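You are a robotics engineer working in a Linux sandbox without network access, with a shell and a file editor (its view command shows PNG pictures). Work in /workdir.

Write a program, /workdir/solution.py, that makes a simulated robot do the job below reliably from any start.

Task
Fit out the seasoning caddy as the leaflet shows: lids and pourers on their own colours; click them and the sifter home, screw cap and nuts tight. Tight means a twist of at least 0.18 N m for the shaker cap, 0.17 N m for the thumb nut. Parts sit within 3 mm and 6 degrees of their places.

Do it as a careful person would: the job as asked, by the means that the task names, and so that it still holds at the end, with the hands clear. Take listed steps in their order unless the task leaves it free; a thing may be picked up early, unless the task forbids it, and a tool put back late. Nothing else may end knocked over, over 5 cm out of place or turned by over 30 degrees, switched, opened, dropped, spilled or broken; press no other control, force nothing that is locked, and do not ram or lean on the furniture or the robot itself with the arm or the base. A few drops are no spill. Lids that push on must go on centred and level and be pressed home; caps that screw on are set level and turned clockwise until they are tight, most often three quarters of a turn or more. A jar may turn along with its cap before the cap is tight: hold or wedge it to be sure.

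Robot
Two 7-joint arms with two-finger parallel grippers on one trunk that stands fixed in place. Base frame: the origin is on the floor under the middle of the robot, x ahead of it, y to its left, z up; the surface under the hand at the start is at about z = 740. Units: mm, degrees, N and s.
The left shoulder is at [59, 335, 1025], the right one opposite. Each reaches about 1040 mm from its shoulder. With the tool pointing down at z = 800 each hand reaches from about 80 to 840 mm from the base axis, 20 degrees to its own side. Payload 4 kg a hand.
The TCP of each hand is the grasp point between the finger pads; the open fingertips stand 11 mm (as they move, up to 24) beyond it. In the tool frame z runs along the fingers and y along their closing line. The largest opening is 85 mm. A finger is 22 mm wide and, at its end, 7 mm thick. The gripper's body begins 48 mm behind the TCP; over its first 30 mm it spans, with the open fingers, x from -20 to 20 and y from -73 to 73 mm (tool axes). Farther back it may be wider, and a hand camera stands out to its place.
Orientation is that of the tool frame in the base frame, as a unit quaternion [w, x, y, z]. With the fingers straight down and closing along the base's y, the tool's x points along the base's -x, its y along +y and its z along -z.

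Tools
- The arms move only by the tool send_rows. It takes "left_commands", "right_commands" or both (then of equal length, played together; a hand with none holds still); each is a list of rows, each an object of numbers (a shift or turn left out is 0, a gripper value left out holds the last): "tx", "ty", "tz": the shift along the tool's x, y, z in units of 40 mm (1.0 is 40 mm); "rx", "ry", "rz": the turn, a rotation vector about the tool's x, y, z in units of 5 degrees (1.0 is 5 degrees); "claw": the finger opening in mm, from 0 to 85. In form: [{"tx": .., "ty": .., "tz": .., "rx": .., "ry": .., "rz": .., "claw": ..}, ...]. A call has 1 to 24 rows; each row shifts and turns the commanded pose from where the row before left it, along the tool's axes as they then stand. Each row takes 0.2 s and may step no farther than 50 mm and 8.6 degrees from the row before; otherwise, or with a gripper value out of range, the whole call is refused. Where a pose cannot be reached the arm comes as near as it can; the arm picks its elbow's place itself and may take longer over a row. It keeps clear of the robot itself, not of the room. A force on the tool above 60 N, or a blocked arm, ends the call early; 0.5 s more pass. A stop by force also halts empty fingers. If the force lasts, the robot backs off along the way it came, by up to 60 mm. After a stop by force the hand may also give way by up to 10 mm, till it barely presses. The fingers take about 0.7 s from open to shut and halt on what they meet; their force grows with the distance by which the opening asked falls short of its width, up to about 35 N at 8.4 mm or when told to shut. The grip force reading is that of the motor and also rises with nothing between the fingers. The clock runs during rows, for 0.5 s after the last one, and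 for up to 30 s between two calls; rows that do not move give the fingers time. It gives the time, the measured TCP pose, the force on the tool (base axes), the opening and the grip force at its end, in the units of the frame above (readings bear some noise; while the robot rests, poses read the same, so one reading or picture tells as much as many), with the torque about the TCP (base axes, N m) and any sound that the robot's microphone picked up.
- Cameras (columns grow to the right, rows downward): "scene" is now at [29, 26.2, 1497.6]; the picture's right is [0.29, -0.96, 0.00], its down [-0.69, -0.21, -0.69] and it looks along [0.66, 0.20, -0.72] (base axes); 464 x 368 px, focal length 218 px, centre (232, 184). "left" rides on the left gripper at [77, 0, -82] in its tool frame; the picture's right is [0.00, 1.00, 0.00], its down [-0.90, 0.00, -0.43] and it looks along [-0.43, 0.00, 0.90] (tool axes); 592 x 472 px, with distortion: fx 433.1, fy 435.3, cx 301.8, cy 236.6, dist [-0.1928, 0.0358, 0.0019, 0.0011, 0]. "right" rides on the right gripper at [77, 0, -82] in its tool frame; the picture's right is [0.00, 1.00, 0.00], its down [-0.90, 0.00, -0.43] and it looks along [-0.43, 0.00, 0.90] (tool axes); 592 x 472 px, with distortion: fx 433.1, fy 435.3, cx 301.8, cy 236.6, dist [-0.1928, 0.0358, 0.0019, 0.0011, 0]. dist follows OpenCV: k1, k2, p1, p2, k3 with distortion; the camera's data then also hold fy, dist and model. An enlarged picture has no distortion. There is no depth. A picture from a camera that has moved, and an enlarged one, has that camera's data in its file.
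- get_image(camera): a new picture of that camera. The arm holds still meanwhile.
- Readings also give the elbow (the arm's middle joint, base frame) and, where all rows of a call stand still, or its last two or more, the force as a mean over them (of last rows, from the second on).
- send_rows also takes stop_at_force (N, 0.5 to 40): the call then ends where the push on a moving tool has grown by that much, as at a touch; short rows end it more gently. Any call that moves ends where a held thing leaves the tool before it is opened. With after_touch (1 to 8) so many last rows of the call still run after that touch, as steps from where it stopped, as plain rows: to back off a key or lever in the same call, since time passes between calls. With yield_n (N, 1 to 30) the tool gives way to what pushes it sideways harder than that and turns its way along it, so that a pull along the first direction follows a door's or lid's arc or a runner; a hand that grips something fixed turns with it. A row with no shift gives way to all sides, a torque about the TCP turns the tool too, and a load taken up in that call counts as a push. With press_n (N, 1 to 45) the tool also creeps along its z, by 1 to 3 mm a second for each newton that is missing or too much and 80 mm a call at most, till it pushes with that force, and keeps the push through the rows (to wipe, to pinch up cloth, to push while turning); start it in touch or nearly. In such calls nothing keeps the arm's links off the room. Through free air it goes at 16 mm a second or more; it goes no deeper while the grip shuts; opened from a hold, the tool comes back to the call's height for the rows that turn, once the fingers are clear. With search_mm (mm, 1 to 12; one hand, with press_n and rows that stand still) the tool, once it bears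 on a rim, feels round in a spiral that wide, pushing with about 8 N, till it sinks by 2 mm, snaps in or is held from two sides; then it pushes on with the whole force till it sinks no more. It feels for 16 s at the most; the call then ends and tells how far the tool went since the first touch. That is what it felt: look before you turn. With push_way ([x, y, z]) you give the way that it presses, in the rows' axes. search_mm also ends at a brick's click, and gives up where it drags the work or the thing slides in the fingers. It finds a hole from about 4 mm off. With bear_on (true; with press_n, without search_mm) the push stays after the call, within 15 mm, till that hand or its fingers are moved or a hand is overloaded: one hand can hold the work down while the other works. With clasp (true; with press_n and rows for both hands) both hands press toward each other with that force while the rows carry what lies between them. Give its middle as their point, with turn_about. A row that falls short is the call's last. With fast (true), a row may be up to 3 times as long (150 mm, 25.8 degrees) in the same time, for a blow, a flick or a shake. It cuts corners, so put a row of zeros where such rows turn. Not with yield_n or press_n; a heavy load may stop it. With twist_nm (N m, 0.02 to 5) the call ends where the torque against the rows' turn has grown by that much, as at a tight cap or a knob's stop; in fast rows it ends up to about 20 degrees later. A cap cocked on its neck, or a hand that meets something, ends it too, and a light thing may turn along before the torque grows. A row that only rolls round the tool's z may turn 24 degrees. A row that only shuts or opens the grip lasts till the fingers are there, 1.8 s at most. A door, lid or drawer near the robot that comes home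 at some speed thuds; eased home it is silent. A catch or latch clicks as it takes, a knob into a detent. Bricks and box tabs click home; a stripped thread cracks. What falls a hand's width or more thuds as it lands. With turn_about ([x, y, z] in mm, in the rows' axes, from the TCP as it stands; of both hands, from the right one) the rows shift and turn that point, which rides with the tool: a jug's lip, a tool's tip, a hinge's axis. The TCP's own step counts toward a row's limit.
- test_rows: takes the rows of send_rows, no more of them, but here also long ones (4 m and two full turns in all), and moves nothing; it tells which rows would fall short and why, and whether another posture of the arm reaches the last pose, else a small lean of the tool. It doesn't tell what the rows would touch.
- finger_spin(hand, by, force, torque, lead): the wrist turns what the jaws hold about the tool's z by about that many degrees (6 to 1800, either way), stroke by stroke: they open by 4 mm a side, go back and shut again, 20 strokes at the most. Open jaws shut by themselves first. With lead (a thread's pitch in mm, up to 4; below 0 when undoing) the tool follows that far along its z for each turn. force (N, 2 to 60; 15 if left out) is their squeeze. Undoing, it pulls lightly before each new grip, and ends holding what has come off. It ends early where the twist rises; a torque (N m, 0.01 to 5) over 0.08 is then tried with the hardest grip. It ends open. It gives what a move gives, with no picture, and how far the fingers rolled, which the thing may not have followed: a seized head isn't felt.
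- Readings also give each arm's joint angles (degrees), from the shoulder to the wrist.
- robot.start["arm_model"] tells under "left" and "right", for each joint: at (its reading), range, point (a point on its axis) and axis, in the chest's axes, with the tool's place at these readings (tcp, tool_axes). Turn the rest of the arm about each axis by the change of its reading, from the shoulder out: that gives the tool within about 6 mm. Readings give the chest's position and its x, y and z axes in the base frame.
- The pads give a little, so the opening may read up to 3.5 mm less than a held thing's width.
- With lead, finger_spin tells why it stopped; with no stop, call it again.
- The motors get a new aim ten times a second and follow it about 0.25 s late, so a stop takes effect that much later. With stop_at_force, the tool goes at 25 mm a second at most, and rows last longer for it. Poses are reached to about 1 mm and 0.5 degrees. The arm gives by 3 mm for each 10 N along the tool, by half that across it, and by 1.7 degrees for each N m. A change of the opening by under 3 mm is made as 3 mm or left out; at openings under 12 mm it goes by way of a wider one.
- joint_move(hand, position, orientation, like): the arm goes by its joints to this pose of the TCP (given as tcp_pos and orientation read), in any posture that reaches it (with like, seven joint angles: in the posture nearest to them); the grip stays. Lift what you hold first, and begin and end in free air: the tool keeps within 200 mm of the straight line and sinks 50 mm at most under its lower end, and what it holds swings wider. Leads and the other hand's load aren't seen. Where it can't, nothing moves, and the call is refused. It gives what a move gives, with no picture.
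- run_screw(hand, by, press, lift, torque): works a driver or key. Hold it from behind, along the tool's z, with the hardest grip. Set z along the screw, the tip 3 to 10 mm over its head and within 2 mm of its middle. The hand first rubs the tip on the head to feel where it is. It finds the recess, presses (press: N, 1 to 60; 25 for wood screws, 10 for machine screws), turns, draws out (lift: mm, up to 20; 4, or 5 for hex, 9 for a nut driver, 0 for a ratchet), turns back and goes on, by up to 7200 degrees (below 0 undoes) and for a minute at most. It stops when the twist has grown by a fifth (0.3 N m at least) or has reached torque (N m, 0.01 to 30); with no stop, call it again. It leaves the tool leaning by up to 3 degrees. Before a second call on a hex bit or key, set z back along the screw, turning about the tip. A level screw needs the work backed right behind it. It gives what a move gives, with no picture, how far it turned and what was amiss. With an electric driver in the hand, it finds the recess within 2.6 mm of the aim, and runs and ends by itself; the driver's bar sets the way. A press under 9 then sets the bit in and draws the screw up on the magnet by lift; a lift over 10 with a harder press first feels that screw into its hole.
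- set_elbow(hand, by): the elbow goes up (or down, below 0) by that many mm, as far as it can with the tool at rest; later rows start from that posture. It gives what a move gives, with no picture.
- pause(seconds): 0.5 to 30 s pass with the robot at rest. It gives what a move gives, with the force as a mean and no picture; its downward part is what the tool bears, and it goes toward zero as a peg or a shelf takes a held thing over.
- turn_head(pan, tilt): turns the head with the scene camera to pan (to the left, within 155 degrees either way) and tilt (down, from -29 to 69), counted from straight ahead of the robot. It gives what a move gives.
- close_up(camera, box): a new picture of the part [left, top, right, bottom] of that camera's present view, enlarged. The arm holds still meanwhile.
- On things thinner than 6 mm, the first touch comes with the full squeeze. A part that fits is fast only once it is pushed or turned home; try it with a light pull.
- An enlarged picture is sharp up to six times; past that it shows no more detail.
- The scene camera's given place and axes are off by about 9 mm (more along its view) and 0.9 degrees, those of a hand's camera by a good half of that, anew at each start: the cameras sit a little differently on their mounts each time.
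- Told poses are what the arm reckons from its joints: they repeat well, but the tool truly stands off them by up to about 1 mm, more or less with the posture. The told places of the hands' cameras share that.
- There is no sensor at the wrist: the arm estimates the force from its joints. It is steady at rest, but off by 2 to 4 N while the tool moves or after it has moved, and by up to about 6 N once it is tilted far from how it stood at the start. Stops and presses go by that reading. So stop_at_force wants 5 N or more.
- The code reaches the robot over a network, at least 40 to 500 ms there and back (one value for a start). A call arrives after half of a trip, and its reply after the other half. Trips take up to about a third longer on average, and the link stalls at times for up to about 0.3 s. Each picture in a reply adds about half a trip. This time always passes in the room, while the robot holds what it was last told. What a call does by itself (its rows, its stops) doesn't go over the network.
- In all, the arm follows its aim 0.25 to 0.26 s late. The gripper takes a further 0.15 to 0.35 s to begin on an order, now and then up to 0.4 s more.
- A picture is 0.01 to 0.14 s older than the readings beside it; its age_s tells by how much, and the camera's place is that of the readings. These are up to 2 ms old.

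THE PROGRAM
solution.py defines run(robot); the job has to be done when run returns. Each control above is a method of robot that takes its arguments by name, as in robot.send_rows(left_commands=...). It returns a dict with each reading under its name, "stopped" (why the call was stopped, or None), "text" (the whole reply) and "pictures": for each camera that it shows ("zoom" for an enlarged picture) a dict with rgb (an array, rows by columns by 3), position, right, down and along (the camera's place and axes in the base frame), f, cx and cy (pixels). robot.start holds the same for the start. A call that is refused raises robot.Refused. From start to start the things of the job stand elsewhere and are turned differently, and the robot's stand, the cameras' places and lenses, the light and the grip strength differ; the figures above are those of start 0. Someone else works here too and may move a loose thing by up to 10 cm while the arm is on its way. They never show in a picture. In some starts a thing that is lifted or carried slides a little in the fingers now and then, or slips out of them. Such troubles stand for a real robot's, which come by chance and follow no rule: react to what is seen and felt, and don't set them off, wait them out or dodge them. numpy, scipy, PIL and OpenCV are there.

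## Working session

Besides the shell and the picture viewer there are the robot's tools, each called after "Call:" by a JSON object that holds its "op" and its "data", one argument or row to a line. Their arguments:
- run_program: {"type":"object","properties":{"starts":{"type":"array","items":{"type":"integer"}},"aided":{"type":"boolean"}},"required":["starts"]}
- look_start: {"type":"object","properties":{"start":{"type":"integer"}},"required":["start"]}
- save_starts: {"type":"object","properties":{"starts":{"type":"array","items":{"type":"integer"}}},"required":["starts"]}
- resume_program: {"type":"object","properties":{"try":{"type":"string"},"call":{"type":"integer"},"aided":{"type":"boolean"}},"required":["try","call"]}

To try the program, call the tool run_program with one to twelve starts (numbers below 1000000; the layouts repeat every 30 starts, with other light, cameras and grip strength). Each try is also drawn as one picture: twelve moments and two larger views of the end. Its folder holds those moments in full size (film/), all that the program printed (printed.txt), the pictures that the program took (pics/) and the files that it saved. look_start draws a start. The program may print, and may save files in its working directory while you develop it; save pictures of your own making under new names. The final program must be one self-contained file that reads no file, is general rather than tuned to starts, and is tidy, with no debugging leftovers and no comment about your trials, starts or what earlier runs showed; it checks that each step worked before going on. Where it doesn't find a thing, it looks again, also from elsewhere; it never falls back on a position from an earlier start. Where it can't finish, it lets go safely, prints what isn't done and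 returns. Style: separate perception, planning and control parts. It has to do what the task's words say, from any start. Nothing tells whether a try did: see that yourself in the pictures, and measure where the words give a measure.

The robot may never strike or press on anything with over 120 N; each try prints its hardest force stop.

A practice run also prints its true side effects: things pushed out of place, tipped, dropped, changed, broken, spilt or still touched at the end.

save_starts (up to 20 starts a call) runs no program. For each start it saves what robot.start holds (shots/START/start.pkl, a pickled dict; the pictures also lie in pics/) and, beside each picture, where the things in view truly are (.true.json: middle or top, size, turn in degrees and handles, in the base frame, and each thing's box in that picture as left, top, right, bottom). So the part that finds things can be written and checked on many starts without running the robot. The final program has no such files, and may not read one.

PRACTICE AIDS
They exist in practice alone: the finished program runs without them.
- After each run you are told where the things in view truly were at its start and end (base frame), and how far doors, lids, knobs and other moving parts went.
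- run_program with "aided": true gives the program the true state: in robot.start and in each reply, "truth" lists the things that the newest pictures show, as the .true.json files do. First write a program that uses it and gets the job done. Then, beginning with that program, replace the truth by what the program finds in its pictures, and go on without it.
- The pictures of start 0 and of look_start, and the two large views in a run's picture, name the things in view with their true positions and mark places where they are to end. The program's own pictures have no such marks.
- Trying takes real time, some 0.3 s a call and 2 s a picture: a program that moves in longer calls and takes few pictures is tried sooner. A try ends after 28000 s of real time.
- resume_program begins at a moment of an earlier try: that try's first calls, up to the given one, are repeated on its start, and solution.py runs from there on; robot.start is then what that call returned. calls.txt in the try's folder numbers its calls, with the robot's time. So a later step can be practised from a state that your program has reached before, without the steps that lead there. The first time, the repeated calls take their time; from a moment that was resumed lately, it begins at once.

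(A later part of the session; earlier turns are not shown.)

```bash
cd /workdir; cat src/c_percept.py
```

```text
# ====================================================================== perception

# hue and its spread, least and most saturation, least and most brightness against the table
COLOURS = {
    'green': (132, 25, 0.22, 1.1, 0.02, 3), 'blue': (216, 20, 0.35, 1.1, 0.02, 3),
    'yellow': (42, 12, 0.55, 1.1, 0.05, 3), 'red': (3, 11, 0.60, 1.1, 0.03, 3),
    'pink': (-7, 14, 0.20, 0.80, 0.05, 3), 'black': (0, 999, -1, 0.35, -1, 0.45),
    'brass': (44, 13, 0.50, 1.1, 0.05, 3),
    'bamboo': (35, 9, 0.34, 0.85, 0.12, 3), 'walnut': (21, 13, 0.22, 0.90, 0.04, 1.1)}

CAMERA = frame((77, 0, -82), rotation(Y * -25.5) @ rotation(Z * 90))   # in the tool frame, as built
UNSEEN = 0.4                               # a mask's value behind the fingers and outside the picture


class View:
    """A hand camera's picture, with the hand's pose and the fingers' opening at that time."""

    def __init__(self, picture, tool, opening, mount):
        self.rgb, self.tool, self.opening = picture['rgb'], tool, opening
        self.pose = tool @ CAMERA @ offset(mount)
        self.focal = np.array([picture['f'], picture.get('fy', picture['f'])])
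        self.centre = np.array([picture['cx'], picture['cy']]) - 0.5
        self.lens = np.zeros(5) if picture.get('dist') is None else np.array(picture['dist'], float)
        self.size = np.array(self.rgb.shape[1::-1])
        self.smooth = cv2.GaussianBlur(np.sqrt(self.rgb.astype(np.float32) * 255), (0, 0), 0.7)
        self.masks, self.hsv = {}, None

    @property
    def eye(self):
        return self.pose[:3, 3]

    def move_by(self, motion):
        self.tool, self.pose = motion @ self.tool, motion @ self.pose

    def project(self, points):
        q = (points - self.eye) @ self.pose[:3, :3]
        depth = np.maximum(q[..., 2], 1)
        x, y = q[..., 0] / depth, q[..., 1] / depth
        k1, k2, p1, p2, k3 = self.lens
        r2 = np.minimum(x * x + y * y, 1.6)
        k = 1 + r2 * (k1 + r2 * (k2 + r2 * k3))
        return np.stack([x * k + 2 * p1 * x * y + p2 * (r2 + 2 * x * x),
                         y * k + 2 * p2 * x * y + p1 * (r2 + 2 * y * y)], -1) * self.focal + self.centre

    def inside(self, pixels, border=4):
        return ((pixels > border) & (pixels < self.size - 1 - border)).all(-1)

    def rays(self, pixels):
        xy = ((pixels - self.centre) / self.focal).reshape(-1, 1, 2)
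        xy = cv2.undistortPoints(xy, np.eye(3), self.lens).reshape(-1, 2)
        return np.hstack([xy, np.ones((len(xy), 1))]) @ self.pose[:3, :3].T

    def on_plane(self, pixels, height):
        rays = self.rays(pixels)
        return self.eye + rays * (height - self.eye[2]) / np.minimum(rays[:, 2:], -0.05)

    def clear_of_fingers(self, points):
        back = inverse(self.tool)
        return ~cut_by_boxes(gripper_model(self.opening)[4:], apply(back, points), apply(back, self.eye), 1.2)

    def mask(self, colour):
        """How well each pixel has that colour, from 0 to 1; the grey table sets the white point."""
        if self.hsv is None:
            image = cv2.GaussianBlur(self.rgb.astype(np.float32), (0, 0), 1.0)
            high, low = image.max(2), image.min(2)
            pale = (high - low < 0.33 * high) & (high >= np.percentile(high, 50)) & (low < 250)
            white = np.median(image[pale], axis=0) if pale.sum() > 2000 else np.full(3, 180, np.float32)
            self.hsv = cv2.split(cv2.cvtColor(image / white, cv2.COLOR_RGB2HSV))
        if colour not in self.masks:
            h, s, v = self.hsv
            if colour == 'dotted':
                size = int(6 * self.focal[0] / (self.eye[2] - TABLE)) // 2 * 2 + 3
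                around = cv2.morphologyEx(v, cv2.MORPH_CLOSE, cv2.getStructuringElement(cv2.MORPH_ELLIPSE, (size, size)))
                margins = [(0.85 - v / (around + 1e-3)) / 0.2, (around - 0.5) / 0.1]
            elif colour == 'white':
                size = int(50 * self.focal[0] / (self.eye[2] - TABLE))
                around = cv2.morphologyEx(v, cv2.MORPH_OPEN, np.ones((size, size)))
                margins = [(v / (around + 1e-3) - 1.15) / 0.1, (0.22 - s) / 0.1]
            else:
                hue, spread, s0, s1, v0, v1 = COLOURS[colour]
                margins = [(spread - np.abs(nearest_angle(h, hue) - hue)) / 6, (s - s0) / 0.1, (s1 - s) / 0.1,
                           (v - v0) / 0.04, (v1 - v) / 0.1]
            if colour == 'bamboo':
                chroma = np.where(margins[0] > -0.5, s * v, 0)
                size = int(14 * self.focal[0] / (self.eye[2] - TABLE))
                margins.append((chroma / (cv2.dilate(chroma, np.ones((size, size))) + 1e-3) - 0.7) / 0.4)
                margins.append((chroma - 0.22) / 0.1)
            mask = np.clip(np.min(margins, axis=0) + 0.5, 0, 1).astype(np.float32)
            for corners in gripper_model(self.opening)[4:]:
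                outline = self.project(apply(self.tool, box_points(corners + [[-1], [1]], 10)))
                cv2.fillConvexPoly(mask, cv2.convexHull(outline.astype(np.int32)), UNSEEN)
            self.masks[colour] = mask
        return self.masks[colour]

    def colour_at(self, colour, points):
        """The mask's value where the points appear."""
        uv = self.project(points).astype(np.float32)
        flat = uv.reshape(len(uv), -1, 2)
        values = [cv2.remap(self.mask(colour), part, None, cv2.INTER_LINEAR, borderValue=UNSEEN)
                  for part in np.array_split(flat, len(flat) // 30000 + 1)]
        return np.vstack(values).reshape(uv.shape[:-1])

    def edges_across(self, pixels, normals, reach):
        """For each pixel the strongest edges along its normal: their offsets and their weights."""
        along = normals[:, ::-1] * (-1, 1)
        steps = np.arange(-np.ceil(reach) - 1, np.ceil(reach) + 1.1, 0.5)
        grid = pixels[:, None] + normals[:, None] * steps[:, None]
        profile = sum(cv2.remap(self.smooth, (grid + k * along[:, None]).astype(np.float32), None, cv2.INTER_LINEAR,
                                borderMode=cv2.BORDER_REPLICATE) for k in (-2, -1, 0, 1, 2)) / 5
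        slope = np.linalg.norm(profile[:, 2:] - profile[:, :-2], axis=2)
        a, b, c = slope[:, :-2], slope[:, 1:-1], slope[:, 2:]
        place = steps[2:-2] + 0.25 * (a - c) / np.minimum(a - 2 * b + c, -1e-6)
        weight = np.where((b >= a) & (b > c), b * b / (b * b + 36), 0)
        best = np.argsort(-weight, axis=1)[:, :int(np.clip(reach / 2, 3, 8))]
        return np.take_along_axis(place, best, 1), np.take_along_axis(weight, best, 1)


def tool_of(picture):
    """The hand's pose that follows from the place given for its camera."""
    u, _, vt = np.linalg.svd(np.array([picture['right'], picture['down'], picture['along']], float).T)
    return frame(picture['position'], u @ vt) @ inverse(CAMERA)


def hidden(view, points, things, margin=1.0):
    """Which of the points lie behind one of the things."""
    behind = np.zeros(len(points), bool)
    for thing in things:
        back = inverse(thing.pose)
        local, eye = apply(back, points), apply(back, view.eye)
        near = ~behind & cut_by_boxes(bounds(thing.model)[None], local, eye, margin)
        behind[near] = thing.model.hides(local[near], eye, margin)
    return behind


def visible_contour(view, model, pose, others):
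    """The model's edge points and their directions that the view shows, in the base frame."""
    points, tangents = model.contour(apply(inverse(pose), view.eye))
    points, tangents = apply(pose, points), tangents @ pose[:3, :3].T
    seen = view.inside(view.project(points)) & view.clear_of_fingers(points)
    seen[seen] = ~hidden(view, points[seen], others)
    return points[seen], tangents[seen]


class EdgeFit:
    """The edges near a model's contour, and how the contour moves with each unknown."""

    def __init__(self):
        self.blocks = []

    def add(self, view, points, tangents, motions, spread):
        """motions: the points' motion per unknown, each scaled to that unknown's present doubt."""
        if len(points) < 4:
            return
        pixels = view.project(points)
        normals = unit(view.project(points + 0.1 * tangents) - pixels)[:, ::-1] * (1, -1)
        jacobian = np.stack([((view.project(points + 0.01 * m) - pixels) * normals).sum(1) * 100 for m in motions], 1)
        reach = np.clip(2.5 * np.percentile(np.linalg.norm(jacobian * spread, axis=1), 90), 3, 60)
        place, weight = view.edges_across(pixels, normals, reach)
        pad = ((0, 0), (0, 8 - place.shape[1]))
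        scale = np.maximum(1, 0.25 * view.focal[0] / np.linalg.norm(points - view.eye, axis=1))[:, None]
        self.blocks.append((jacobian / scale, np.pad(place, pad) / scale, np.pad(weight, pad)))

    def solve(self, at, spread):
        """The best step of the unknowns (in units of their prior doubt), and the share of edges met."""
        if not self.blocks:
            return 0 * at, 0.0
        jacobian, place, weight = (np.vstack(part) for part in zip(*self.blocks))
        rows = np.arange(len(place))

        def match(step, width):
            miss = place - (jacobian @ step)[:, None]
            agreement = weight * np.exp(-0.5 * (miss / width) ** 2)
            best = agreement.argmax(1)
            return miss[rows, best], agreement[rows, best]

        def descend(step, widths):
            for width in widths:
                miss, agreement = match(step, width)
                weighted = jacobian.T * agreement * 0.3 / width ** 2
                step = step + np.linalg.solve(weighted @ jacobian + np.eye(len(at)), weighted @ miss - at - step)
            return 0.3 * match(step, 0.8)[1].sum() - 0.5 * ((at + step) ** 2).sum(), step

        coarse = max(0.8, 0.15 * np.percentile(np.linalg.norm(jacobian * spread, axis=1), 80))
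        starts = np.zeros((1, len(at)))
        if coarse > 0.8 or spread > 0.9:
            trials = np.random.default_rng(0).uniform(-2.2, 2.2, (400 * len(at), len(at))) * spread
            few = rows[::len(rows) // 200 + 1]
            miss = place[few].astype(np.float32) - (trials @ jacobian[few].T).astype(np.float32)[..., None]
            score = (weight[few].astype(np.float32) * np.exp(-0.5 * (miss / coarse) ** 2)).max(2).sum(1)
            starts = np.vstack([starts, trials[np.argsort(-score)[:10]]])
        widths = np.geomspace(coarse * 1.3, 0.7, 8)
        step = max((descend(start, widths) for start in starts), key=lambda result: result[0])[1]
        return step, float(match(step, 1.0)[1].mean())


def motions_about(points, about, doubt):
    """How points move for each shift along, and each turn about, the axes of a frame."""
    axes, arm = about[:3, :3].T, points - about[:3, 3]
    ways = [np.tile(axis, (len(points), 1)) for axis in axes] + [np.radians(np.cross(axis, arm)) for axis in axes]
    return [way * size for way, size in zip(ways, doubt) if size > 0]


def fit_pose(model, pose, views, doubt, others=(), about=None):
    """Lays a model's edges onto the pictures. Returns its pose and the share of edges that were met.

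    doubt: how far the pose may be off, as three shifts and three turns in the frame `about`.
    """
    about = frame(pose[:3, 3]) if about is None else about
    doubt = np.array(doubt, float)
    unknowns, result, support = np.zeros((doubt > 0).sum()), pose, 0.0
    for spread in (1.0, 0.25, 0.05):
        fit = EdgeFit()
        for view in views:
            points, tangents = visible_contour(view, model, result, others)
            centre = shifted(about, apply(result @ inverse(pose), about[:3, 3]) - about[:3, 3])
            fit.add(view, points, tangents, motions_about(points, centre, doubt), spread)
        step, support = fit.solve(unknowns, spread)
        unknowns = unknowns + step
        six = np.zeros(6)
        six[doubt > 0] = unknowns * doubt[doubt > 0]
        result = about @ offset(six) @ inverse(about) @ pose
    return result, support


def calibrate(views, tray_pose, tray_doubt, mount):
    """Finds how a camera sits on its hand, and the tray's pose, from views of the tray from all sides."""
    tray_doubt, mount_doubt = np.array(tray_doubt, float), np.array([4, 4, 8, 0.6, 0.6, 0.6])
    tray_six, mount_six, result = np.zeros(6), np.array(mount, float), tray_pose
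    for spread in (1.0, 0.5, 0.2, 0.1, 0.03):
        fit = EdgeFit()
        for view in views:
            view.pose = view.tool @ CAMERA @ offset(mount_six)
            points, tangents = visible_contour(view, TRAY, result, ())
            fit.add(view, points, tangents, motions_about(points, frame(result[:3, 3]), tray_doubt)
                    + [-m for m in motions_about(points, view.pose, mount_doubt)], spread)
        free = tray_doubt > 0
        step, support = fit.solve(np.hstack([tray_six[free] / tray_doubt[free], mount_six / mount_doubt]), spread)
        tray_six[free] += step[:4] * tray_doubt[free]
        mount_six += step[4:] * mount_doubt
        result = shifted(turned(tray_pose, tray_six[3:], tray_pose[:3, 3]), tray_six[:3])
    return mount_six, result, support


def colour_template(model, axes):
    """Points inside a part's coloured piece, and two rings just outside it, for the part turned by axes."""
    patch = model.patch @ axes.T
    core = model.patch[np.random.default_rng(0).choice(len(patch), 48)]
    middle = (model.patch.min(0) + model.patch.max(0)) / 2
    core = (core + np.clip(middle - core, -2, 2)) @ axes.T
    hull = patch[ConvexHull(patch[:, :2]).vertices] * (1, 1, 0)
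    rim = np.vstack([np.linspace(a, b, int(np.linalg.norm(b - a) / 2) + 1) for a, b in zip(hull, np.roll(hull, -1, 0))])
    rim = rim[np.linspace(0, len(rim) - 1, 24).astype(int)]
    rim = rim + 5 * unit(np.cross(np.roll(rim, -1, 0) - np.roll(rim, 1, 0), Z))
    return core, np.stack([rim + Z * patch[:, 2].min(), rim + Z * patch[:, 2].max()])


def colour_scores(view, thing, axes, positions):
    """How well the colour fills the part's outline, and no more than that, at each of the positions."""
    def seen(points):
        return view.colour_at(thing.colour, positions.reshape(-1, *[1] * (points.ndim - 1), 3) + points)

    if thing.colour == 'dotted':
        holes, between = (np.vstack([circle(int(r * 3)) * r for r in radii]) + Z * SIFTER.height
                          for radii in ((6.7, 12.8), (9.8, 17, 18.5)))
        return 2 * seen(holes @ axes.T).mean(1) - 4 * seen(between @ axes.T).mean(1)
    core, halo = colour_template(thing.model, axes)
    score = seen(core).mean(1) * (1 - seen(halo).min(1).mean(1))
    patch = thing.model.patch
    if isinstance(thing.model, Solid) and thing.model is not TRAY:
        end = patch[patch[:, 0] > patch[:, 0].max() - 2]
        for side in (1, -1):
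            tips = np.array([(side * end[:, 0].max(), 0, z) for z in (end[:, 2].min(), end[:, 2].max())])
            within, beyond = (seen((tips + X * side * step) @ axes.T) for step in (-7, 7))
            score = score * (0.5 + 0.5 * within.mean(1) * (1 - beyond.min(1)))
    return score


def sightings(view, thing, base, others=(), near=None, within=0.0):
    """Where a thing that stands at the height `base` may be in a view, as (merit, pose), the best first."""
    patch = thing.model.patch
    is_round = isinstance(thing.model, Lathe)
    rows, columns = np.nonzero(view.mask(thing.colour) > 0.5)
    if not len(rows):
        return []
    level = patch[:, 2].max() if thing.colour == 'dotted' else (patch[:, 2].min() + patch[:, 2].max()) / 2
    spots = view.on_plane(np.stack([columns, rows], 1).astype(float), base + level)[:, :2]
    if near is not None:
        spots = spots[np.linalg.norm(spots - near[:2], axis=1) < within]
    pitch = 1.0 if thing.colour == 'dotted' else np.clip(np.ptp(patch[:, 1]) / 14, 3, 10)
    spots = np.unique(np.round(spots / pitch), axis=0) * pitch
    if not len(spots):
        return []
    positions = np.hstack([spots, np.full((len(spots), 1), base)])
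    yaws = [0] if is_round else np.arange(0, 180, 3)
    scores = np.array([colour_scores(view, thing, rotation(Z * yaw), positions) for yaw in yaws])
    score, yaw = scores.max(0), np.array(yaws)[scores.argmax(0)]
    found, least = [], max(0.15, 0.5 * score.max())
    while score.max() > least and len(found) < 5:
        best = score.argmax()
        doubt = (pitch / 2 + 2, pitch / 2 + 2, 0, 0, 0, 0 if is_round else 2)
        pose, support = fit_pose(thing.model, standing(positions[best], yaw[best]), [view], doubt, others)
        found.append((support * colour_scores(view, thing, pose[:3, :3], pose[None, :3, 3])[0], pose))
        score[np.linalg.norm(positions - positions[best], axis=1) < 22] = 0
    return sorted(found, key=lambda item: -item[0])


def overlaps(thing, pose, other):
    """Whether a thing at that pose would take up the place of another."""
    if other.model in (TRAY, RACK):
        return False
    inside = apply(inverse(other.pose) @ pose, thing.model.patch)
    low, high = other.model.patch.min(0) - 3, other.model.patch.max(0) + 3
    if isinstance(other.model, Lathe):
        return (np.hypot(inside[:, 0], inside[:, 1]) < other.model.radius - 3).any()
    return ((inside > low) & (inside < high))[:, :2].all(1).mean() > 0.15


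def identify(views, wanted, known, near=None, within=0.0):
    """Gives each wanted thing that shows in the views its pose; the surest sightings are taken first."""
    kinds = {(thing.model, thing.colour): thing for thing in wanted}
    found = [(merit, kind, pose) for kind, thing in kinds.items() for view in views
             for merit, pose in sightings(view, thing, thing.base, known, near, within)]
    placed = []
    for merit, kind, pose in sorted(found, key=lambda item: -item[0]):
        thing = next((t for t in wanted if (t.model, t.colour) == kind and t not in placed), None)
        if thing and merit > 0.33 and not any(overlaps(thing, pose, other) for other in [*known, *placed]):
            note('found', thing.name, merit, pose[:3, 3], heading(pose[:3, 0]))
            thing.pose = pose
            placed.append(thing)
    return placed


def faces_front(view, tray_pose):
    """Whether the brass plate lies on the side that the tray's pose takes for the front."""
    plate = np.array([(x, -y, WALL) for x in range(-24, 25, 6) for y in (73, 76)], float)
    front, back = (view.colour_at('walnut', apply(tray_pose, plate * (1, s, 1))[None]).mean() for s in (1, -1))
    return front < back + 0.2




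class Outline:
    """What a view tells of a thing's outline near a spot: where its colour shows, and where it could."""

    def __init__(self, view, thing, known, spot):
        reach = np.linalg.norm(np.ptp(np.vstack(thing.model.lumps), axis=0)) / 2 + 18
        distance = np.linalg.norm(spot - view.eye)
        self.view, self.size = view, 72 if reach < 70 else 110
        self.pitch = 2 * reach * view.focal[0] / distance / self.size
        self.corner = view.project(spot) - self.pitch * self.size / 2
        pixels = self.corner + self.pitch * np.indices((self.size, self.size)).reshape(2, -1).T[:, ::-1]
        rays = unit(view.rays(pixels))
        in_front, far = (view.eye + rays * depth for depth in (distance - 8, 2 * distance))
        colour = view.colour_at(tint(thing), far[:, None])[:, 0]
        telling = view.inside(pixels) & view.clear_of_fingers(far) & ~hidden(view, in_front, known)
        telling &= ~((colour > 0.3) & hidden(view, far, lookalikes(thing, known), 2.0))
        self.weight, self.colour = (part.reshape(self.size, -1).astype(np.float32) for part in (telling, telling * colour))

    def agreement(self, model, poses):
        """For each pose, the area that outline and colour share, and the area of both together."""
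        corners = [np.einsum('nij,kj->nki', poses[:, :3, :3], lump) + poses[:, None, :3, 3] for lump in model.lumps]
        corners = [np.round((self.view.project(c) - self.corner) / self.pitch * 8).astype(np.int32) for c in corners]
        shared, covered = np.zeros((2, len(poses)))
        for index in range(len(poses)):
            canvas = np.zeros((self.size, self.size), np.float32)
            for lump in corners:
                cv2.fillConvexPoly(canvas, cv2.convexHull(lump[index]), 1, shift=3)
            shared[index], covered[index] = np.vdot(canvas, self.colour), np.vdot(canvas, self.weight)
        return shared, covered + 0.6 * (self.colour.sum() - shared) + 1


def tint(thing):
    return 'white' if thing.colour == 'dotted' else thing.colour


def lookalikes(thing, known):
    """The known things that may show this one's colour."""
    kin = next((group for group in (('yellow', 'brass', 'bamboo'), ('red', 'pink')) if thing.colour in group), ())
    return [other for other in known if other.colour in (thing.colour, *kin)]


def clues(view, thing, known):
    """The spots where a view shows a thing's colour that the known things don't account for, the likeliest first."""
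    rows, columns = np.nonzero(view.mask(tint(thing)) > 0.5)
    if not len(rows):
        return []
    spare = ~hidden(view, view.on_plane(np.stack([columns, rows], 1).astype(float), TABLE), lookalikes(thing, known), 3.0)
    image = np.zeros(view.rgb.shape[:2], np.uint8)
    image[rows[spare], columns[spare]] = 1
    image = cv2.morphologyEx(image, cv2.MORPH_OPEN, np.ones((3, 3)))
    _, _, stats, centres = cv2.connectedComponentsWithStats(cv2.morphologyEx(image, cv2.MORPH_CLOSE, np.ones((7, 7))))
    sides = np.sort(np.ptp(np.vstack(thing.model.lumps), axis=0))
    shares = stats[1:, cv2.CC_STAT_AREA] * ((view.eye[2] - TABLE) / view.focal[0]) ** 2 / (0.75 * sides[1] * sides[2])
    return [view.on_plane(centres[1:][index][None], TABLE + 20)[0]
            for index in np.argsort(np.abs(np.log(shares))) if 0.15 < shares[index] < 4]


def middle_of_colour(views, thing, known, spot):
    """The middle of the space near a spot that has the thing's colour in all views."""
    reach = np.ptp(np.vstack(thing.model.lumps), axis=0).max() / 2 + 25
    across = np.linspace(-reach, reach, 25)
    grid = np.stack(np.meshgrid(spot[0] + across, spot[1] + across, np.arange(TABLE - 20, TABLE + 130, 5)), -1).reshape(-1, 3)
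    weight = np.ones(len(grid))
    for view in views:
        weight *= view.colour_at(tint(thing), grid[:, None])[:, 0] + 0.03
        likely = weight > 0.01
        beyond = view.eye + 2 * (grid[likely] - view.eye)
        weight[likely] *= np.where(hidden(view, beyond, lookalikes(thing, known), 2.0), 0.25, 1)
    weight = weight ** 3 + 1e-30
    return weight @ grid / weight.sum()


class Hunt:
    """Finds the pose of a thing that lies anyhow near a spot: by its outline in several views, then by its edges."""

    def __init__(self, views, thing, known, spot):
        self.views, self.model, self.known = views, thing.model, known
        self.corners = np.vstack(thing.model.lumps)
        self.centre = frame((self.corners.min(0) + self.corners.max(0)) / 2)
        self.middle = middle_of_colour(views, thing, known, spot)
        self.outlines = [Outline(view, thing, known, self.middle) for view in views]
        self.random = np.random.default_rng(0)

    def overlap(self, poses):
        poses = np.array(poses)
        shared, whole = np.sum([outline.agreement(self.model, poses) for outline in self.outlines], axis=0)
        sunk = TABLE - (poses[:, 2, :3] @ self.corners.T + poses[:, 2, 3:]).min(1)
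        return shared / whole - 0.01 * np.maximum(sunk - 1, 0)

    def nudged(self, pose, six):
        return pose @ self.centre @ offset(six) @ inverse(self.centre)

    def first_guesses(self):
        """The few attitudes that cover the colour best and differ from each other."""
        is_round = isinstance(self.model, Lathe)
        poses = [frame(self.middle, rotation(Z * yaw) @ rotation(X * roll)) @ inverse(self.centre)
                 for roll in range(0, 181, 30) for yaw in range(0, 360, 360 if is_round and roll % 180 == 0 else 15)]
        picked, axes = [], [2] if is_round else [0, 2]
        for index in np.argsort(-self.overlap(poses)):
            if all(np.abs(np.diag(poses[index][:3, :3].T @ other[:3, :3])[axes]).min() < 0.85 for other in picked):
                picked.append(poses[index])
        return picked[:5]

    def climb(self, pose):
        """A random search for the best overlap nearby."""
        scale = (4, 4, 5, 12, 12, 0) if isinstance(self.model, Lathe) else (14, 5, 5, 12, 7, 7)
        for spread in np.geomspace(1.1, 0.15, 9):
            steps = self.random.normal(size=(36, 6)) * spread * scale
            scores = self.overlap([self.nudged(pose, step) for step in steps])
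            best = steps[np.argsort(-scores)]
            poses = [self.nudged(pose, step) for step in (0 * best[0], best[0], best[:6].mean(0), 2 * best[:6].mean(0))]
            pose = poses[np.argmax(self.overlap(poses))]
        return pose

    def candidates(self):
        """Rough poses, with those that have the same outline."""
        rough = [self.climb(pose) for pose in self.first_guesses()]
        rough = [rough[index] for index in np.argsort(-self.overlap(rough))[:3]]
        if self.model is HANDLE:
            level = standing((rough[0] @ self.centre)[:3, 3], heading(rough[0][:3, 0])) @ inverse(self.centre)
            rolled = [self.nudged(level, (0, 0, 0, roll, 0, 0)) for roll in range(-105, 106, 15)]
            return [pose for pose in rolled if apply(pose, HANDLE.cloud)[:, 2].min() > TABLE - 20] or rough
        return rough + [self.climb(self.nudged(pose, (0, 0, 0, 180, 0, 0))) for pose in rough]

    def best(self):
        """The likeliest pose and its merit, from 0 to 1."""
        doubt, results = (2, 2, 2, 5, 5, 0) if isinstance(self.model, Lathe) else (2.5, 2, 3, 5, 2, 2), []
        for pose in self.candidates():
            for _ in range(2):
                pose, support = fit_pose(self.model, pose, self.views, doubt, self.known, pose @ self.centre)
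            count = sum(len(visible_contour(view, self.model, pose, self.known)[0]) for view in self.views)
            share = max(self.overlap([pose])[0], 0)
            results.append((count * (support - 0.25) * share ** 2, pose, support * share))
            note('  candidate', (pose @ self.centre)[:3, 3], pose[:3, 2], count, support, share, results[-1][0])
        return max(results, key=lambda result: result[0])[1:]


def find_anyhow(views, thing, known, near):
    """The likeliest pose of a thing that may lie anyhow and anywhere in the views, and its merit."""
    spots = []
    for rank in sorted([(index + np.linalg.norm((spot - near)[:2]) / 50, *spot) for view in views
                        for index, spot in enumerate(clues(view, thing, known))]):
        if all(np.linalg.norm(rank[1:] - spot) > 25 for spot in spots):
            spots.append(np.array(rank[1:]))
    hunts = [Hunt(views, thing, known, spot) for spot in spots[:8]]
    hunts.sort(key=lambda hunt: -hunt.overlap(hunt.first_guesses()[:1])[0])
    return max((hunt.best() for hunt in hunts[:3]), key=lambda result: result[1], default=(None, 0.0))
```

```bash
cd /workdir; cat src/d_plan.py src/e_ctrl.py
```

```text
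# ====================================================================== planning

DOWN = np.diag([-1.0, 1.0, -1.0])
SHOULDER = {'left': np.array([59.0, 335.0, 1025.0]), 'right': np.array([59.0, -335.0, 1025.0])}
WRIST, ARM_REACH = 309.0, 712.0            # from the TCP back to the wrist; from the shoulder to the wrist

# for each model: its width between the pads, and the least height of the fingertips over its foot
GRIPS = {POT: (56, 45), CRUET: (54, 45), SHAKER: (54, 45), POURER: (25.4, 8.5), LID: (18, 12.5), SIFTER: (43, 6),
         CAP: (51.4, 9), NUT: (24.4, 7), LONG_DIVIDER: (6, 22), SHORT_DIVIDER: (6, 22), HANDLE: (22, 99)}


def pointing(yaw, lean=0.0):
    """Tool axes: down, turned by yaw, and leaning so that the camera comes on top."""
    return rotation(Z * yaw) @ rotation(Y * lean) @ DOWN


def bearing(side, position):
    return heading(position[:2] - SHOULDER[side][:2])


def yaw_and_tilt(side, pose):
    """The tool's yaw, counted so that the last joint stays between its stops, and its tilt from plumb."""
    axis = np.cross(-Z, pose[:3, 2])
    tilt = unit(axis) * angle_between(-Z, pose[:3, 2])
    yaw = heading((rotation(tilt).T @ pose[:3, :3] @ DOWN)[:, 0])
    return nearest_angle(yaw, bearing(side, pose[:3, 3]) + (165 if side == 'left' else -165)), tilt


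def reaches(side, pose, spare_turn=0.0):
    wrist = pose[:3, 3] - WRIST * pose[:3, 2]
    turn = abs(yaw_and_tilt(side, pose)[0] - bearing(side, pose[:3, 3])) - 165
    return 280 < np.linalg.norm(wrist - SHOULDER[side]) < ARM_REACH and abs(turn) < 150 - spare_turn


def path(side, start, goal, step, turn_step=8.0):
    """Poses along a straight move, without the start."""
    (yaw0, tilt0), (yaw1, tilt1) = yaw_and_tilt(side, start), yaw_and_tilt(side, goal)
    shift = goal[:3, 3] - start[:3, 3]
    turn = np.hypot(yaw1 - yaw0, np.linalg.norm(tilt1 - tilt0))
    count = int(np.ceil(max(np.linalg.norm(shift) / step, turn / turn_step, 1)))
    return [frame(start[:3, 3] + k * shift,
                  rotation(tilt0 + k * (tilt1 - tilt0)) @ rotation(Z * (yaw0 + k * (yaw1 - yaw0))) @ DOWN)
            for k in np.arange(1, count + 1) / count]


def backed_off(pose, by):
    return shifted(pose, -by * pose[:3, 2])


def camera_over(side, spot, height):
    """The hand's pose from which its camera looks straight down on a spot."""
    axes = pointing(bearing(side, spot) + 180, 25.5)
    return frame(np.array([spot[0], spot[1], TABLE + height]) - axes @ CAMERA[:3, 3], axes)


def camera_toward(point, distance, axes):
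    """The hand's pose with these axes from which its camera looks at a point."""
    return frame(point - axes @ (CAMERA[:3, 3] + distance * CAMERA[:3, 2]), axes)


def obstacle_points(things):
    return np.vstack([np.zeros((0, 3))] + [apply(thing.pose, thing.model.cloud) for thing in things])


def clearance(boxes, pose, points):
    """The gap between boxes that ride with a pose and the points; gaps over 30 count as 30."""
    local = apply(inverse(pose), points)
    close = ((local > boxes[:, 0].min(0) - 30) & (local < boxes[:, 1].max(0) + 30)).all(1)
    return min(gap_to_boxes(boxes, local[close]), 30.0)


def route(side, start, goal, opening, points, load=None):
    """Waypoints that lead up, across and down, as low as clears everything. load: (model, pose in the tool)."""
    hand = gripper_model(opening)
    points = points[::3]

    def is_clear(pose):
        if load and clearance(np.array([[load[0].cloud.min(0), load[0].cloud.max(0)]]), pose @ load[1], points) < 14:
            return False
        return clearance(hand, pose, points) >= 14

    for height in np.arange(min(start[2, 3], goal[2, 3], TABLE + 290), TABLE + 300, 10):
        up, over = (shifted(pose, Z * max(0, height - pose[2, 3])) for pose in (start, goal))
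        if all(is_clear(pose) for pose in [up, *path(side, up, over, 20, 12)]):
            break
    return [pose for pose, needed in ((up, up[2, 3] > start[2, 3]), (over, over[2, 3] > goal[2, 3]), (goal, True)) if needed]


def grasp_on(model, axes, along=0.0):
    """The tool's pose in a part's frame for a grip with these tool axes, `along` its x from the middle."""
    width, lowest = GRIPS[model]
    if model is HANDLE:
        return frame(Z * GRIP_HEIGHT - axes[:, 2] * (fingertip(width) - 14), axes)
    drop = 12 * -axes[2, 2] + 11 * abs(axes[2, 0])
    return frame(X * along + Z * (lowest + drop) - axes[:, 2] * (fingertip(width) - 12), axes)


class Transfer:
    """How a thing is to be carried: by which hand, the tool's pose at the pick, and its turn against the goal."""

    def __init__(self, side, pick, turn):
        self.side, self.pick, self.turn = side, pick, turn


def plan_transfer(thing, goal, points, sides, leans):
    """The most upright and roomy way to take a thing to its goal, or None if there is none."""
    model = thing.model
    width = GRIPS[model][0]
    rise = 150 if model is HANDLE else 100

    def room(side, pose, margin):
        if not all(reaches(side, shifted(pose, Z * up)) for up in (0, rise)):
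            return -99
        near = points[(np.linalg.norm(points[:, :2] - pose[:2, 3], axis=1) < 160) & (points[:, 2] > pose[2, 3] - 45)]
        awkward = abs(nearest_angle(yaw_and_tilt(side, pose)[0] - bearing(side, pose[:3, 3]), 180) - 180)
        return min(clearance(gripper_model(min(width + margin, 85)), pose, near), 10) - awkward / 60

    best, best_worth = None, -np.inf
    for lean, side in itertools.product(leans, sides):
        if best_worth > 13 - lean / 3:
            break
        if isinstance(model, Lathe):
            grasp = grasp_on(model, pointing(0, lean))
            picks, places = ([standing(at, yaw) @ grasp for yaw in range(0, 360, 10)] for at in (thing.position, goal[:3, 3]))
            choices = [(picks, places)]
        else:
            grasps = [grasp_on(model, rotation(X * lean * way) @ DOWN, -22 if model is SHORT_DIVIDER else 0) for way in (1, -1)]
            choices = [[[at @ standing((0, 0, 0), yaw) @ grasp for yaw in (0, 180)] for at in (thing.pose, goal)]
                       for grasp in grasps]
        for picks, places in choices:
            at_pick, at_place = [room(side, pose, 16) for pose in picks], [room(side, pose, 10) for pose in places]
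            least = min(max(at_pick), max(at_place))
            worth = least + 0.2 * (max(at_pick) + max(at_place)) - lean / 3
            if least > -2 and worth > best_worth:
                pick, place = picks[np.argmax(at_pick)], places[np.argmax(at_place)]
                best, best_worth = Transfer(side, pick, inverse(goal) @ place @ inverse(pick) @ thing.pose), worth
    return best


def plan_hold(jar, points):
    """The right hand's pose for holding a jar from the side, under its cap and over the dividers."""
    def worth(pose):
        poses = [backed_off(pose, back) for back in (0, 20, 45, 70)]
        if not all(reaches('right', at) for at in poses):
            return -99
        gaps = [clearance(gripper_model(66), at, points) for at in poses]
        return min(gaps) + 0.1 * min(gaps[2:]) + angle_between(-Z, pose[:3, 2]) / 10

    ways = [pointing(yaw, lean) for yaw in range(190, 280, 5) for lean in (70, 75, 80)]
    best = max((frame(jar.position + Z * 60 - axes[:, 2] * 9, axes) for axes in ways), key=worth)
    return best if worth(best) > 7 else None


def plan_upright(spot, opening, points):
    """The left hand's upright pose at a spot that has the most room."""
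    poses = [frame(spot, pointing(bearing('left', spot) + turn)) for turn in range(90, 271, 10)]
    return max(poses, key=lambda pose: min(clearance(gripper_model(opening), pose, points), 10)
               - abs(yaw_and_tilt('left', pose)[0] - bearing('left', spot) - 180) / 100)


def free_spot(points, near, sides):
    """The place on the table closest to `near` that has room all round and that these hands reach upright."""
    spots = [np.array([x, y, TABLE]) for x in range(450, 800, 15) for y in range(-300, 620, 15)]
    for spot in sorted(spots, key=lambda spot: np.linalg.norm(spot[:2] - near[:2])):
        if all(np.linalg.norm(spot[:2] - SHOULDER[side][:2]) < 660 for side in sides):
            if np.linalg.norm(points[::5, :2] - spot[:2], axis=1).min() > 62:
                return spot
    return None


# ====================================================================== control

class Trouble(Exception):
    """A step didn't go as planned."""


def rows_along(poses):
    """The rows that lead from the first of the poses through the others."""
    steps = [inverse(a) @ b for a, b in zip(poses, poses[1:])]
    values = [[*(step[:3, 3] / 40), *(rotation_vector(step[:3, :3]) / 5)] for step in steps]
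    return [dict(zip(('tx', 'ty', 'tz', 'rx', 'ry', 'rz'), map(float, row))) for row in values]


class Link:
    """Passes calls to the robot, and keeps its latest readings and the sounds that it has heard."""

    def __init__(self, robot):
        self.robot, self.readings, self.sounds = robot, dict(robot.start), []

    def call(self, control, **arguments):
        try:
            reply = getattr(self.robot, control)(**arguments)
        except self.robot.Refused as refusal:
            raise Trouble(f'the robot refused a call: {refusal}') from refusal
        self.readings.update(reply)
        for row in reply['text'].splitlines():
            if row.startswith('heard'):
                self.sounds += re.findall('snap|pop|crack|thud', row)
        return reply


class Hand:
    """One arm with its gripper and camera. It keeps track of the pose that the arm was last sent to."""

    def __init__(self, link, side):
        self.link, self.side = link, side
        self.aim, self.aim_is_sure = self.pose, True
        self.mount = np.zeros(6)           # how the camera really sits, against CAMERA
        self.camera_shift = np.zeros(3)    # what its given place adds to the arm's readings
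        self.load = None                   # the thing in the fingers
        self.plan = None                   # how it is being carried
        self.grip = self.grip_as_seen = None   # its pose in the tool frame: best known, and as the camera sees it

    def read(self, name):
        return np.array(self.link.readings[f'{self.side}_{name}'], float)

    @property
    def pose(self):
        return frame(self.read('tcp_pos'), Rotation.from_quat(np.roll(self.read('orientation'), -1)).as_matrix())

    @property
    def opening(self):
        return float(self.read('opening'))

    def holds(self, thing):
        return abs(self.opening - GRIPS[thing.model][0] + 0.5) < 3

    def send(self, rows, **options):
        """Plays rows, in as many calls as it takes. Returns why they were stopped, if they were."""
        for first in range(0, len(rows), 24):
            reply = self.link.call('send_rows', **{f'{self.side}_commands': rows[first:first + 24]}, **options)
            if reply['stopped']:
                break
        return reply['stopped']

    def move(self, goal, step=40.0, turn_step=8.0, claw=None, touching=False, **options):
        """Goes straight to a pose. Returns why the move was stopped, if it was."""
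        rows = rows_along([self.aim, *path(self.side, self.aim, goal, step, turn_step)])
        if claw is not None:
            rows[0]['claw'] = float(claw)
        stopped = self.send(rows, **options)
        error = np.hstack([self.pose[:3, 3] - goal[:3, 3], rotation_vector(self.pose[:3, :3] @ goal[:3, :3].T)])
        if stopped:
            self.resync()
        elif touching:
            self.aim = goal
        else:
            error *= 0.3 if self.aim_is_sure and np.linalg.norm(error) < 2.5 else 1
            self.aim, self.aim_is_sure = frame(goal[:3, 3] + error[:3], rotation(error[3:]) @ goal[:3, :3]), True
        return stopped

    def resync(self):
        self.aim, self.aim_is_sure = self.pose, False

    def go(self, goal, step=40.0, **options):
        """A move through free air, which has to arrive."""
        for _ in range(2):
            stopped = self.move(goal, step, **options)
            if stopped:
                raise Trouble(f'the {self.side} hand was stopped: {stopped}')
            if np.linalg.norm(self.pose[:3, 3] - goal[:3, 3]) < 2.5:
                return
        if np.linalg.norm(self.pose[:3, 3] - goal[:3, 3]) > 8:
            raise Trouble(f'the {self.side} hand fell short of its goal')

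    def claw(self, opening):
        self.send([{'claw': float(np.clip(opening, 0, 85))}])

    def ratchet(self, axis, angle, shut, opened):
        """One clockwise stroke about the plumb line through `axis`: shut, turn, open and come back."""
        arc = [shifted(turned(self.aim, -Z * angle * k, axis), -Z * k) for k in np.linspace(0, 1, 6)]
        stopped = self.send([{'claw': shut}, *rows_along(arc), {'claw': opened}, *rows_along(arc[::-1])])
        if stopped:
            self.resync()
            raise Trouble(f'the {self.side} hand was stopped: {stopped}')

    def pressing(self, touch, depth):
        """The pose to aim at for a push straight down: under load the arm gives way outward, too."""
        inward = unit((SHOULDER[self.side] - touch[:3, 3]) * (1, 1, 0))
        return shifted(touch, depth * (0.24 * inward - Z))

    def twist_about(self, point):
        """The torque on this hand about the plumb line through a point, in N m."""
        return float((self.read('moment') + np.cross(self.read('tcp_pos') - point, self.read('force')) / 1000)[2])

    def look(self):
        picture = self.link.call('get_image', camera=self.side)['pictures'][self.side]
        return View(picture, shifted(tool_of(picture), -self.camera_shift), self.opening, self.mount)
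```

```bash
cd /workdir; sed -n 1,290p src/f_job.py
```

```text
# ====================================================================== the job

LOOKOUTS = {'left': [(680, 200), (560, 500), (720, 500)], 'right': [(780, -130), (560, -130)]}
MORE_LOOKOUTS = {'left': [(500, 200), (620, 720), (820, 650)], 'right': [(560, -380), (780, -380), (520, 40)]}
PARKED = {'left': (430, 540, 1010), 'right': (430, -400, 1010)}


class Job:
    def __init__(self, robot):
        self.link = Link(robot)
        self.hands = {side: Hand(self.link, side) for side in ('left', 'right')}
        self.left, self.right = self.hands.values()
        self.tray, self.rack = Thing('tray', TRAY, 'walnut'), Thing('rack', RACK, 'bamboo')
        self.handle = Thing('handle', HANDLE, 'walnut')
        self.long = Thing('long divider', LONG_DIVIDER, 'bamboo')
        self.shorts = [Thing('short divider', SHORT_DIVIDER, 'bamboo') for _ in range(2)]
        self.back_row = [Thing('black cruet', CRUET, 'black'), Thing('green cruet', CRUET, 'green'),
                         Thing('shaker', SHAKER, 'red')]
        self.stoppers = [Thing('black pourer', POURER, 'black'), Thing('green pourer', POURER, 'green'),
                         Thing('sifter', SIFTER, 'dotted')]
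        self.cap = Thing('cap', CAP, 'red')
        self.pots, self.lids = ([Thing(f'{colour} {name}', model, colour) for colour in ('blue', 'pink', 'yellow')]
                                for name, model in (('pot', POT), ('lid', LID)))
        self.nuts = [Thing('thumb nut', NUT, 'brass') for _ in range(2)]
        self.things = [self.tray, self.handle, self.long, *self.shorts, *self.back_row, *self.stoppers, self.cap,
                       *self.pots, *self.lids, *self.nuts]

    def steps(self):
        """The leaflet's steps in their order, each as its name and what does it."""
        columns = (-CELL_X, 0, CELL_X)
        steps = [(self.long, self.fit_divider, standing(Z * FLOOR))]
        steps += [(short, self.fit_divider, standing((x, 0, FLOOR), 90)) for short, x in zip(self.shorts, (-36, 36))]
        steps += [(jar, self.stand_jar, frame((x, CELL_Y, FLOOR))) for jar, x in zip(self.back_row, columns)]
        steps += [(stopper, self.click_on, jar) for stopper, jar in zip(self.stoppers, self.back_row)]
        steps += [(self.cap, self.screw_cap, self.back_row[2])]
        steps += [(pot, self.stand_jar, frame((x, -CELL_Y, FLOOR))) for pot, x in zip(self.pots, columns)]
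        steps += [(lid, self.click_on, pot) for lid, pot in zip(self.lids, self.pots)]
        steps += [(self.handle, self.fit_handle, frame(Z * WALL))]
        steps += [(nut, self.screw_nut, side) for nut, side in zip(self.nuts, (-1, 1))]
        return steps

    # ---------------------------------------------------------------- getting about

    def known(self, *but):
        held = [hand.load for hand in self.hands.values()]
        return [t for t in [*self.things, self.rack] if t.pose is not None and t not in but and t not in held]

    def travel(self, hand, goal, opening=None):
        """Takes a hand, and what it holds, over the things to a pose; the other hand makes room first."""
        other = self.right if hand is self.left else self.left
        if np.linalg.norm(other.pose[:3, 3] - PARKED[other.side]) > 20 and other.load is None:
            self.park(other)
        self.fly(hand, goal, opening)

    def fly(self, hand, goal, opening=None):
        load = hand.load and (hand.load.model, hand.grip)
        width = max(hand.opening, opening or 0)
        for waypoint in route(hand.side, hand.aim, goal, min(width, 85), obstacle_points(self.known()), load):
            hand.go(waypoint, 30 if load else 45, claw=opening if waypoint[2, 3] >= hand.aim[2, 3] - 200 else None)

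    def park(self, hand):
        spot = np.array(PARKED[hand.side], float)
        self.fly(hand, frame(spot, pointing(bearing(hand.side, spot) + 180, 10)))

    def look_down(self, hand, spot, height=440):
        self.travel(hand, camera_over(hand.side, spot, height), 85)
        return hand.look()

    # ---------------------------------------------------------------- finding things

    def survey(self):
        """Finds the tray, sets both cameras right by it, and finds all the parts."""
        for spot in LOOKOUTS['left'] + MORE_LOOKOUTS['left']:
            self.left.go(camera_over('left', spot, 440))
            view = self.left.look()
            if identify([view], [self.tray], []):
                break
        else:
            raise Trouble('the tray was not found')
        if self.tray.pose[0, 1] < 0:
            self.tray.pose = self.tray.pose @ standing((0, 0, 0), 180)
        if not faces_front(view, self.tray.pose):
            self.tray.pose = self.tray.pose @ standing((0, 0, 0), 180)
        middle = self.tray.position + Z * WALL
        ahead = bearing('left', middle)
        self.set_camera(self.left, (5, 5, 0.5, 0, 0, 1),
                        [frame(middle + Z * 135, pointing(ahead + yaw)) for yaw in (300, 210, 120, 30)]
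                        + [camera_toward(middle, 280, pointing(ahead + 70, -20)), camera_over('left', middle, 330)])
        views = [view] + [self.look_down(self.left, spot) for spot in LOOKOUTS['left'][1:]]
        view.pose = view.tool @ CAMERA @ offset(self.left.mount)
        self.park(self.left)
        ahead = bearing('right', middle)
        self.set_camera(self.right, (0.7, 0.7, 0.5, 0, 0, 0.1),
                        [camera_toward(middle, 380, pointing(ahead - 35, -15)),
                         camera_toward(middle, 260, pointing(ahead - 150, 35)),
                         camera_toward(middle, 400, pointing(ahead - 180, 50)),
                         camera_toward(middle, 260, pointing(ahead - 205, 40))])
        views += [self.look_down(self.right, spot) for spot in LOOKOUTS['right']]
        identify(views, [t for t in self.things if t.pose is None], self.known())
        for thing in self.things:
            if thing.pose is None:
                self.search(thing)
        self.shorts.sort(key=lambda short: np.linalg.norm(short.position - self.long.position))
        self.rack.pose = shifted(self.shorts[0].pose, -Z * RACK_FLOOR)

    def set_camera(self, hand, tray_doubt, poses):
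        views, shifts = [], []
        for pose in poses:
            hand.move(pose, 45)
            views.append(hand.look())
            shifts.append(views[-1].tool[:3, 3] - hand.pose[:3, 3])
        hand.camera_shift = np.mean(shifts, axis=0)
        for view in views:
            view.tool = shifted(view.tool, -hand.camera_shift)
        pose = shifted(self.tray.pose, Z * (TABLE - self.tray.position[2]))
        for _ in range(3):
            hand.mount, found, support = calibrate(views, pose, tray_doubt, hand.mount)
            pose = found if hand is self.left else pose
        note('camera', hand.side, hand.mount, hand.camera_shift, found[:3, 3], heading(found[:3, 0]), support)
        if support < 0.5:
            raise Trouble(f'the {hand.side} camera could not be set by the tray')
        self.tray.pose = shifted(pose, Z * (TABLE - pose[2, 3]))

    def search(self, thing):
        """Looks for a thing that isn't where it was: there first, then from one lookout after another."""
        spots = [(side, spot) for table in (LOOKOUTS, MORE_LOOKOUTS) for side in table for spot in table[side]]
        if thing.pose is not None:
            last = thing.position[:2]
            spots.sort(key=lambda item: np.linalg.norm(item[1] - last))
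            spots.insert(0, (min(SHOULDER, key=lambda side: np.linalg.norm(SHOULDER[side][:2] - last)), last))
        for side, spot in spots:
            if identify([self.look_down(self.hands[side], spot)], [thing], self.known(thing)):
                return
        raise Trouble(f'the {thing.name} was not found')

    def refresh(self, thing, view, doubt=3.0, hand=None):
        """Measures anew where a standing thing is. Returns whether the view shows it there."""
        others = self.known(thing)
        if hand and hand.load:
            hand.load.pose = view.tool @ hand.grip
            others.append(hand.load)
        spin = 0 if isinstance(thing.model, Lathe) else doubt / 3
        pose, support = fit_pose(thing.model, thing.pose, [view], (doubt, doubt, 0, 0, 0, spin), others)
        note('refresh', thing.name, pose[:3, 3] - thing.position, heading((inverse(thing.pose) @ pose)[:3, 0]), support)
        if support < 0.35:
            return False
        thing.move_to(pose)
        return True

    def check_tray(self):
        hand = self.left
        self.travel(hand, camera_over('left', self.tray.position, 420 if hand.load else 320), None if hand.load else 85)
        if not self.refresh(self.tray, hand.look(), 4.0, hand):
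            self.search(self.tray)

    # ---------------------------------------------------------------- taking and bringing

    def take(self, thing, goal, sides, leans):
        """Grips a thing in a way that suits its goal. Returns the hand and the goal turned as planned."""
        for hand in self.hands.values():
            if hand.load is thing:
                return hand, goal @ hand.plan.turn
        width = GRIPS[thing.model][0]
        for _ in range(5):
            plan = plan_transfer(thing, goal, obstacle_points(self.known(thing)), sides, leans)
            if plan is None:
                raise Trouble(f'there is no way to grip the {thing.name}')
            hand, before = self.hands[plan.side], thing.pose
            note('plan', thing.name, plan.side, plan.pick[:3, 3], *yaw_and_tilt(plan.side, plan.pick))
            self.travel(hand, backed_off(plan.pick, 85), min(width + 16, 85))
            view = hand.look()
            if not identify([view], [thing], self.known(thing), before[:3, 3], 25) and not self.refresh(thing, view):
                self.search(thing)
                continue
            thing.pose = like(thing.pose, before)
            if np.linalg.norm(thing.position - before[:3, 3]) > 6:
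                continue
            pick = thing.pose @ inverse(before) @ plan.pick
            hand.go(backed_off(pick, 45))
            if hand.move(pick, 6, stop_at_force=10):
                hand.move(backed_off(pick, 85), 15)
                continue
            hand.claw(0)
            note('grip', hand.opening, hand.read('grip_force'))
            view = hand.look()
            if hand.holds(thing) and self.refresh(thing, view, 1.5):
                hand.load, hand.plan, hand.grip = thing, plan, inverse(view.tool) @ thing.pose
                plan.pick = pick
                hand.grip_as_seen = self.grip_in(view, hand)
                note('held', hand.grip[:3, 3], 'seen', hand.grip_as_seen[:3, 3] - hand.grip[:3, 3],
                     rotation_vector(hand.grip_as_seen[:3, :3] @ hand.grip[:3, :3].T))
                hand.go(shifted(hand.aim, Z * 30), 10)
                return hand, goal @ plan.turn
            hand.claw(width + 16)
            hand.move(backed_off(pick, 85), 15)
        raise Trouble(f'the {thing.name} could not be gripped')

    def grip_in(self, view, hand):
        """The held thing's pose in the tool frame, as a view shows it."""
        thing = hand.load
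        about = view.tool @ frame(Z * (fingertip(hand.opening) - 10))
        pose, support = fit_pose(thing.model, view.tool @ hand.grip, [view], (2, 0.2, 2.5, 0.2, 3, 0), (), about)
        note('in hand support', support)
        return inverse(view.tool) @ pose

    def check_grip(self, view, hand):
        """Finds out whether the held thing has slid, and takes that into account."""
        if not hand.holds(hand.load):
            raise Trouble(f'the {hand.load.name} has left the fingers')
        seen = self.grip_in(view, hand)
        slide = seen @ inverse(hand.grip_as_seen)
        shift, turn = (slide @ hand.grip - hand.grip)[:3, 3], rotation_vector(slide[:3, :3])
        note('slide', shift, turn)
        if np.linalg.norm(shift) > 0.8 or np.linalg.norm(turn) > 0.8:
            hand.grip, hand.grip_as_seen = slide @ hand.grip, seen

    def bring(self, hand, goal, target, entry):
        """Carries the held thing to `entry` mm over its goal, which rides with the target. Returns the goal."""
        local = inverse(target.pose) @ goal
        outlook = backed_off(goal @ inverse(hand.grip), 60 + entry / 2)
        self.travel(hand, shifted(outlook, Z * entry / 2))
        view = hand.look()
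        self.check_grip(view, hand)
        if not self.refresh(target, view, 2.0, hand):
            raise Trouble(f'the {target.name} is not where it was')
        goal = target.pose @ local
        over = shifted(goal, Z * entry)
        hand.go(shifted(over @ inverse(hand.grip), Z * max(0, hand.aim[2, 3] - (over @ inverse(hand.grip))[2, 3])), 15)
        hand.go(over @ inverse(hand.grip), 10)
        for _ in range(3):
            view = hand.look()
            self.check_grip(view, hand)
            miss = inverse(over) @ view.tool @ hand.grip
            note('miss', miss[:3, 3], rotation_vector(miss[:3, :3]))
            if np.linalg.norm(miss[:2, 3]) < 0.9 and np.linalg.norm(rotation_vector(miss[:3, :3])) < 0.8:
                break
            hand.go(shifted(over, Z * 4) @ inverse(hand.grip), 4)
            hand.go(over @ inverse(hand.grip), 2)
        return goal

    def lower(self, hand, goal, slack=3.0):
        """Lowers the held thing till it rests, no more than `slack` over its goal. Returns its pose."""
        seat = goal @ inverse(hand.grip)
        if not hand.move(shifted(seat, Z * 5), 5, touching=True, stop_at_force=10):
            hand.move(hand.pressing(seat, 1.5), 1.5, touching=True, stop_at_force=10)
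        height = (hand.pose @ hand.grip)[2, 3] - goal[2, 3]
        note('down', (inverse(goal) @ hand.pose @ hand.grip)[:3, 3], hand.read('force'))
        if height > slack:
            raise Trouble(f'the {hand.load.name} did not go down')
        return shifted(goal, Z * height)

    def release(self, hand, pose):
        """Opens the fingers and draws the hand back to where it sees the thing."""
        thing = hand.load
        hand.claw(GRIPS[thing.model][0] + 10)
        thing.pose, hand.load = pose, None
        hand.move(backed_off(hand.aim, 30), 8)
        hand.move(backed_off(hand.aim, 50), 25)

    def misfit(self, thing, view, goal):
        """How a thing stands against its goal: the shift and the tilt in the goal's frame."""
        spin = 0 if isinstance(thing.model, Lathe) else 1
        pose, support = fit_pose(thing.model, goal, [view], (2, 2, 3, 3, 3, spin), self.known(thing), goal)
        error = inverse(goal) @ pose
        note('misfit', thing.name, error[:3, 3], rotation_vector(error[:3, :3]), support)
        return error

    # ---------------------------------------------------------------- the steps

    def fit_divider(self, divider, place):
        """One end goes in first and feels for its wall, so that the other is sure to clear its own."""
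        hand, goal = self.take(divider, self.tray.pose @ place, ['left'], (0, 10, 20))
        local = inverse(self.tray.pose) @ goal
        goal = self.bring(hand, goal, self.tray, 50)
        half = divider.model.cloud[:, 0].max()
        slant = rotation(Y * np.degrees(4 / half))

        def lower(along, height, axes=np.eye(3), step=1.5):
            stopped = hand.move(goal @ frame((along, 0, height), axes) @ inverse(hand.grip), step, 1.0,
                                touching=True, stop_at_force=10)
            note('lower', along, height, (inverse(goal) @ hand.pose @ hand.grip)[:3, 3], hand.read('force'), hand.read('moment'))
            return stopped

        lower(-2, 46, slant, 4) or lower(-2, 27, slant) or lower(1.7, 27, slant, 1) or lower(1.7, 23) or lower(1.2, -0.5, step=2)
        self.release(hand, goal)
        self.tray.mount(divider, goal)
        self.check_tray()

    def stand_jar(self, jar, place):
        hand, goal = self.take(jar, self.tray.pose @ place, ['right', 'left'], range(0, 55, 5))
```

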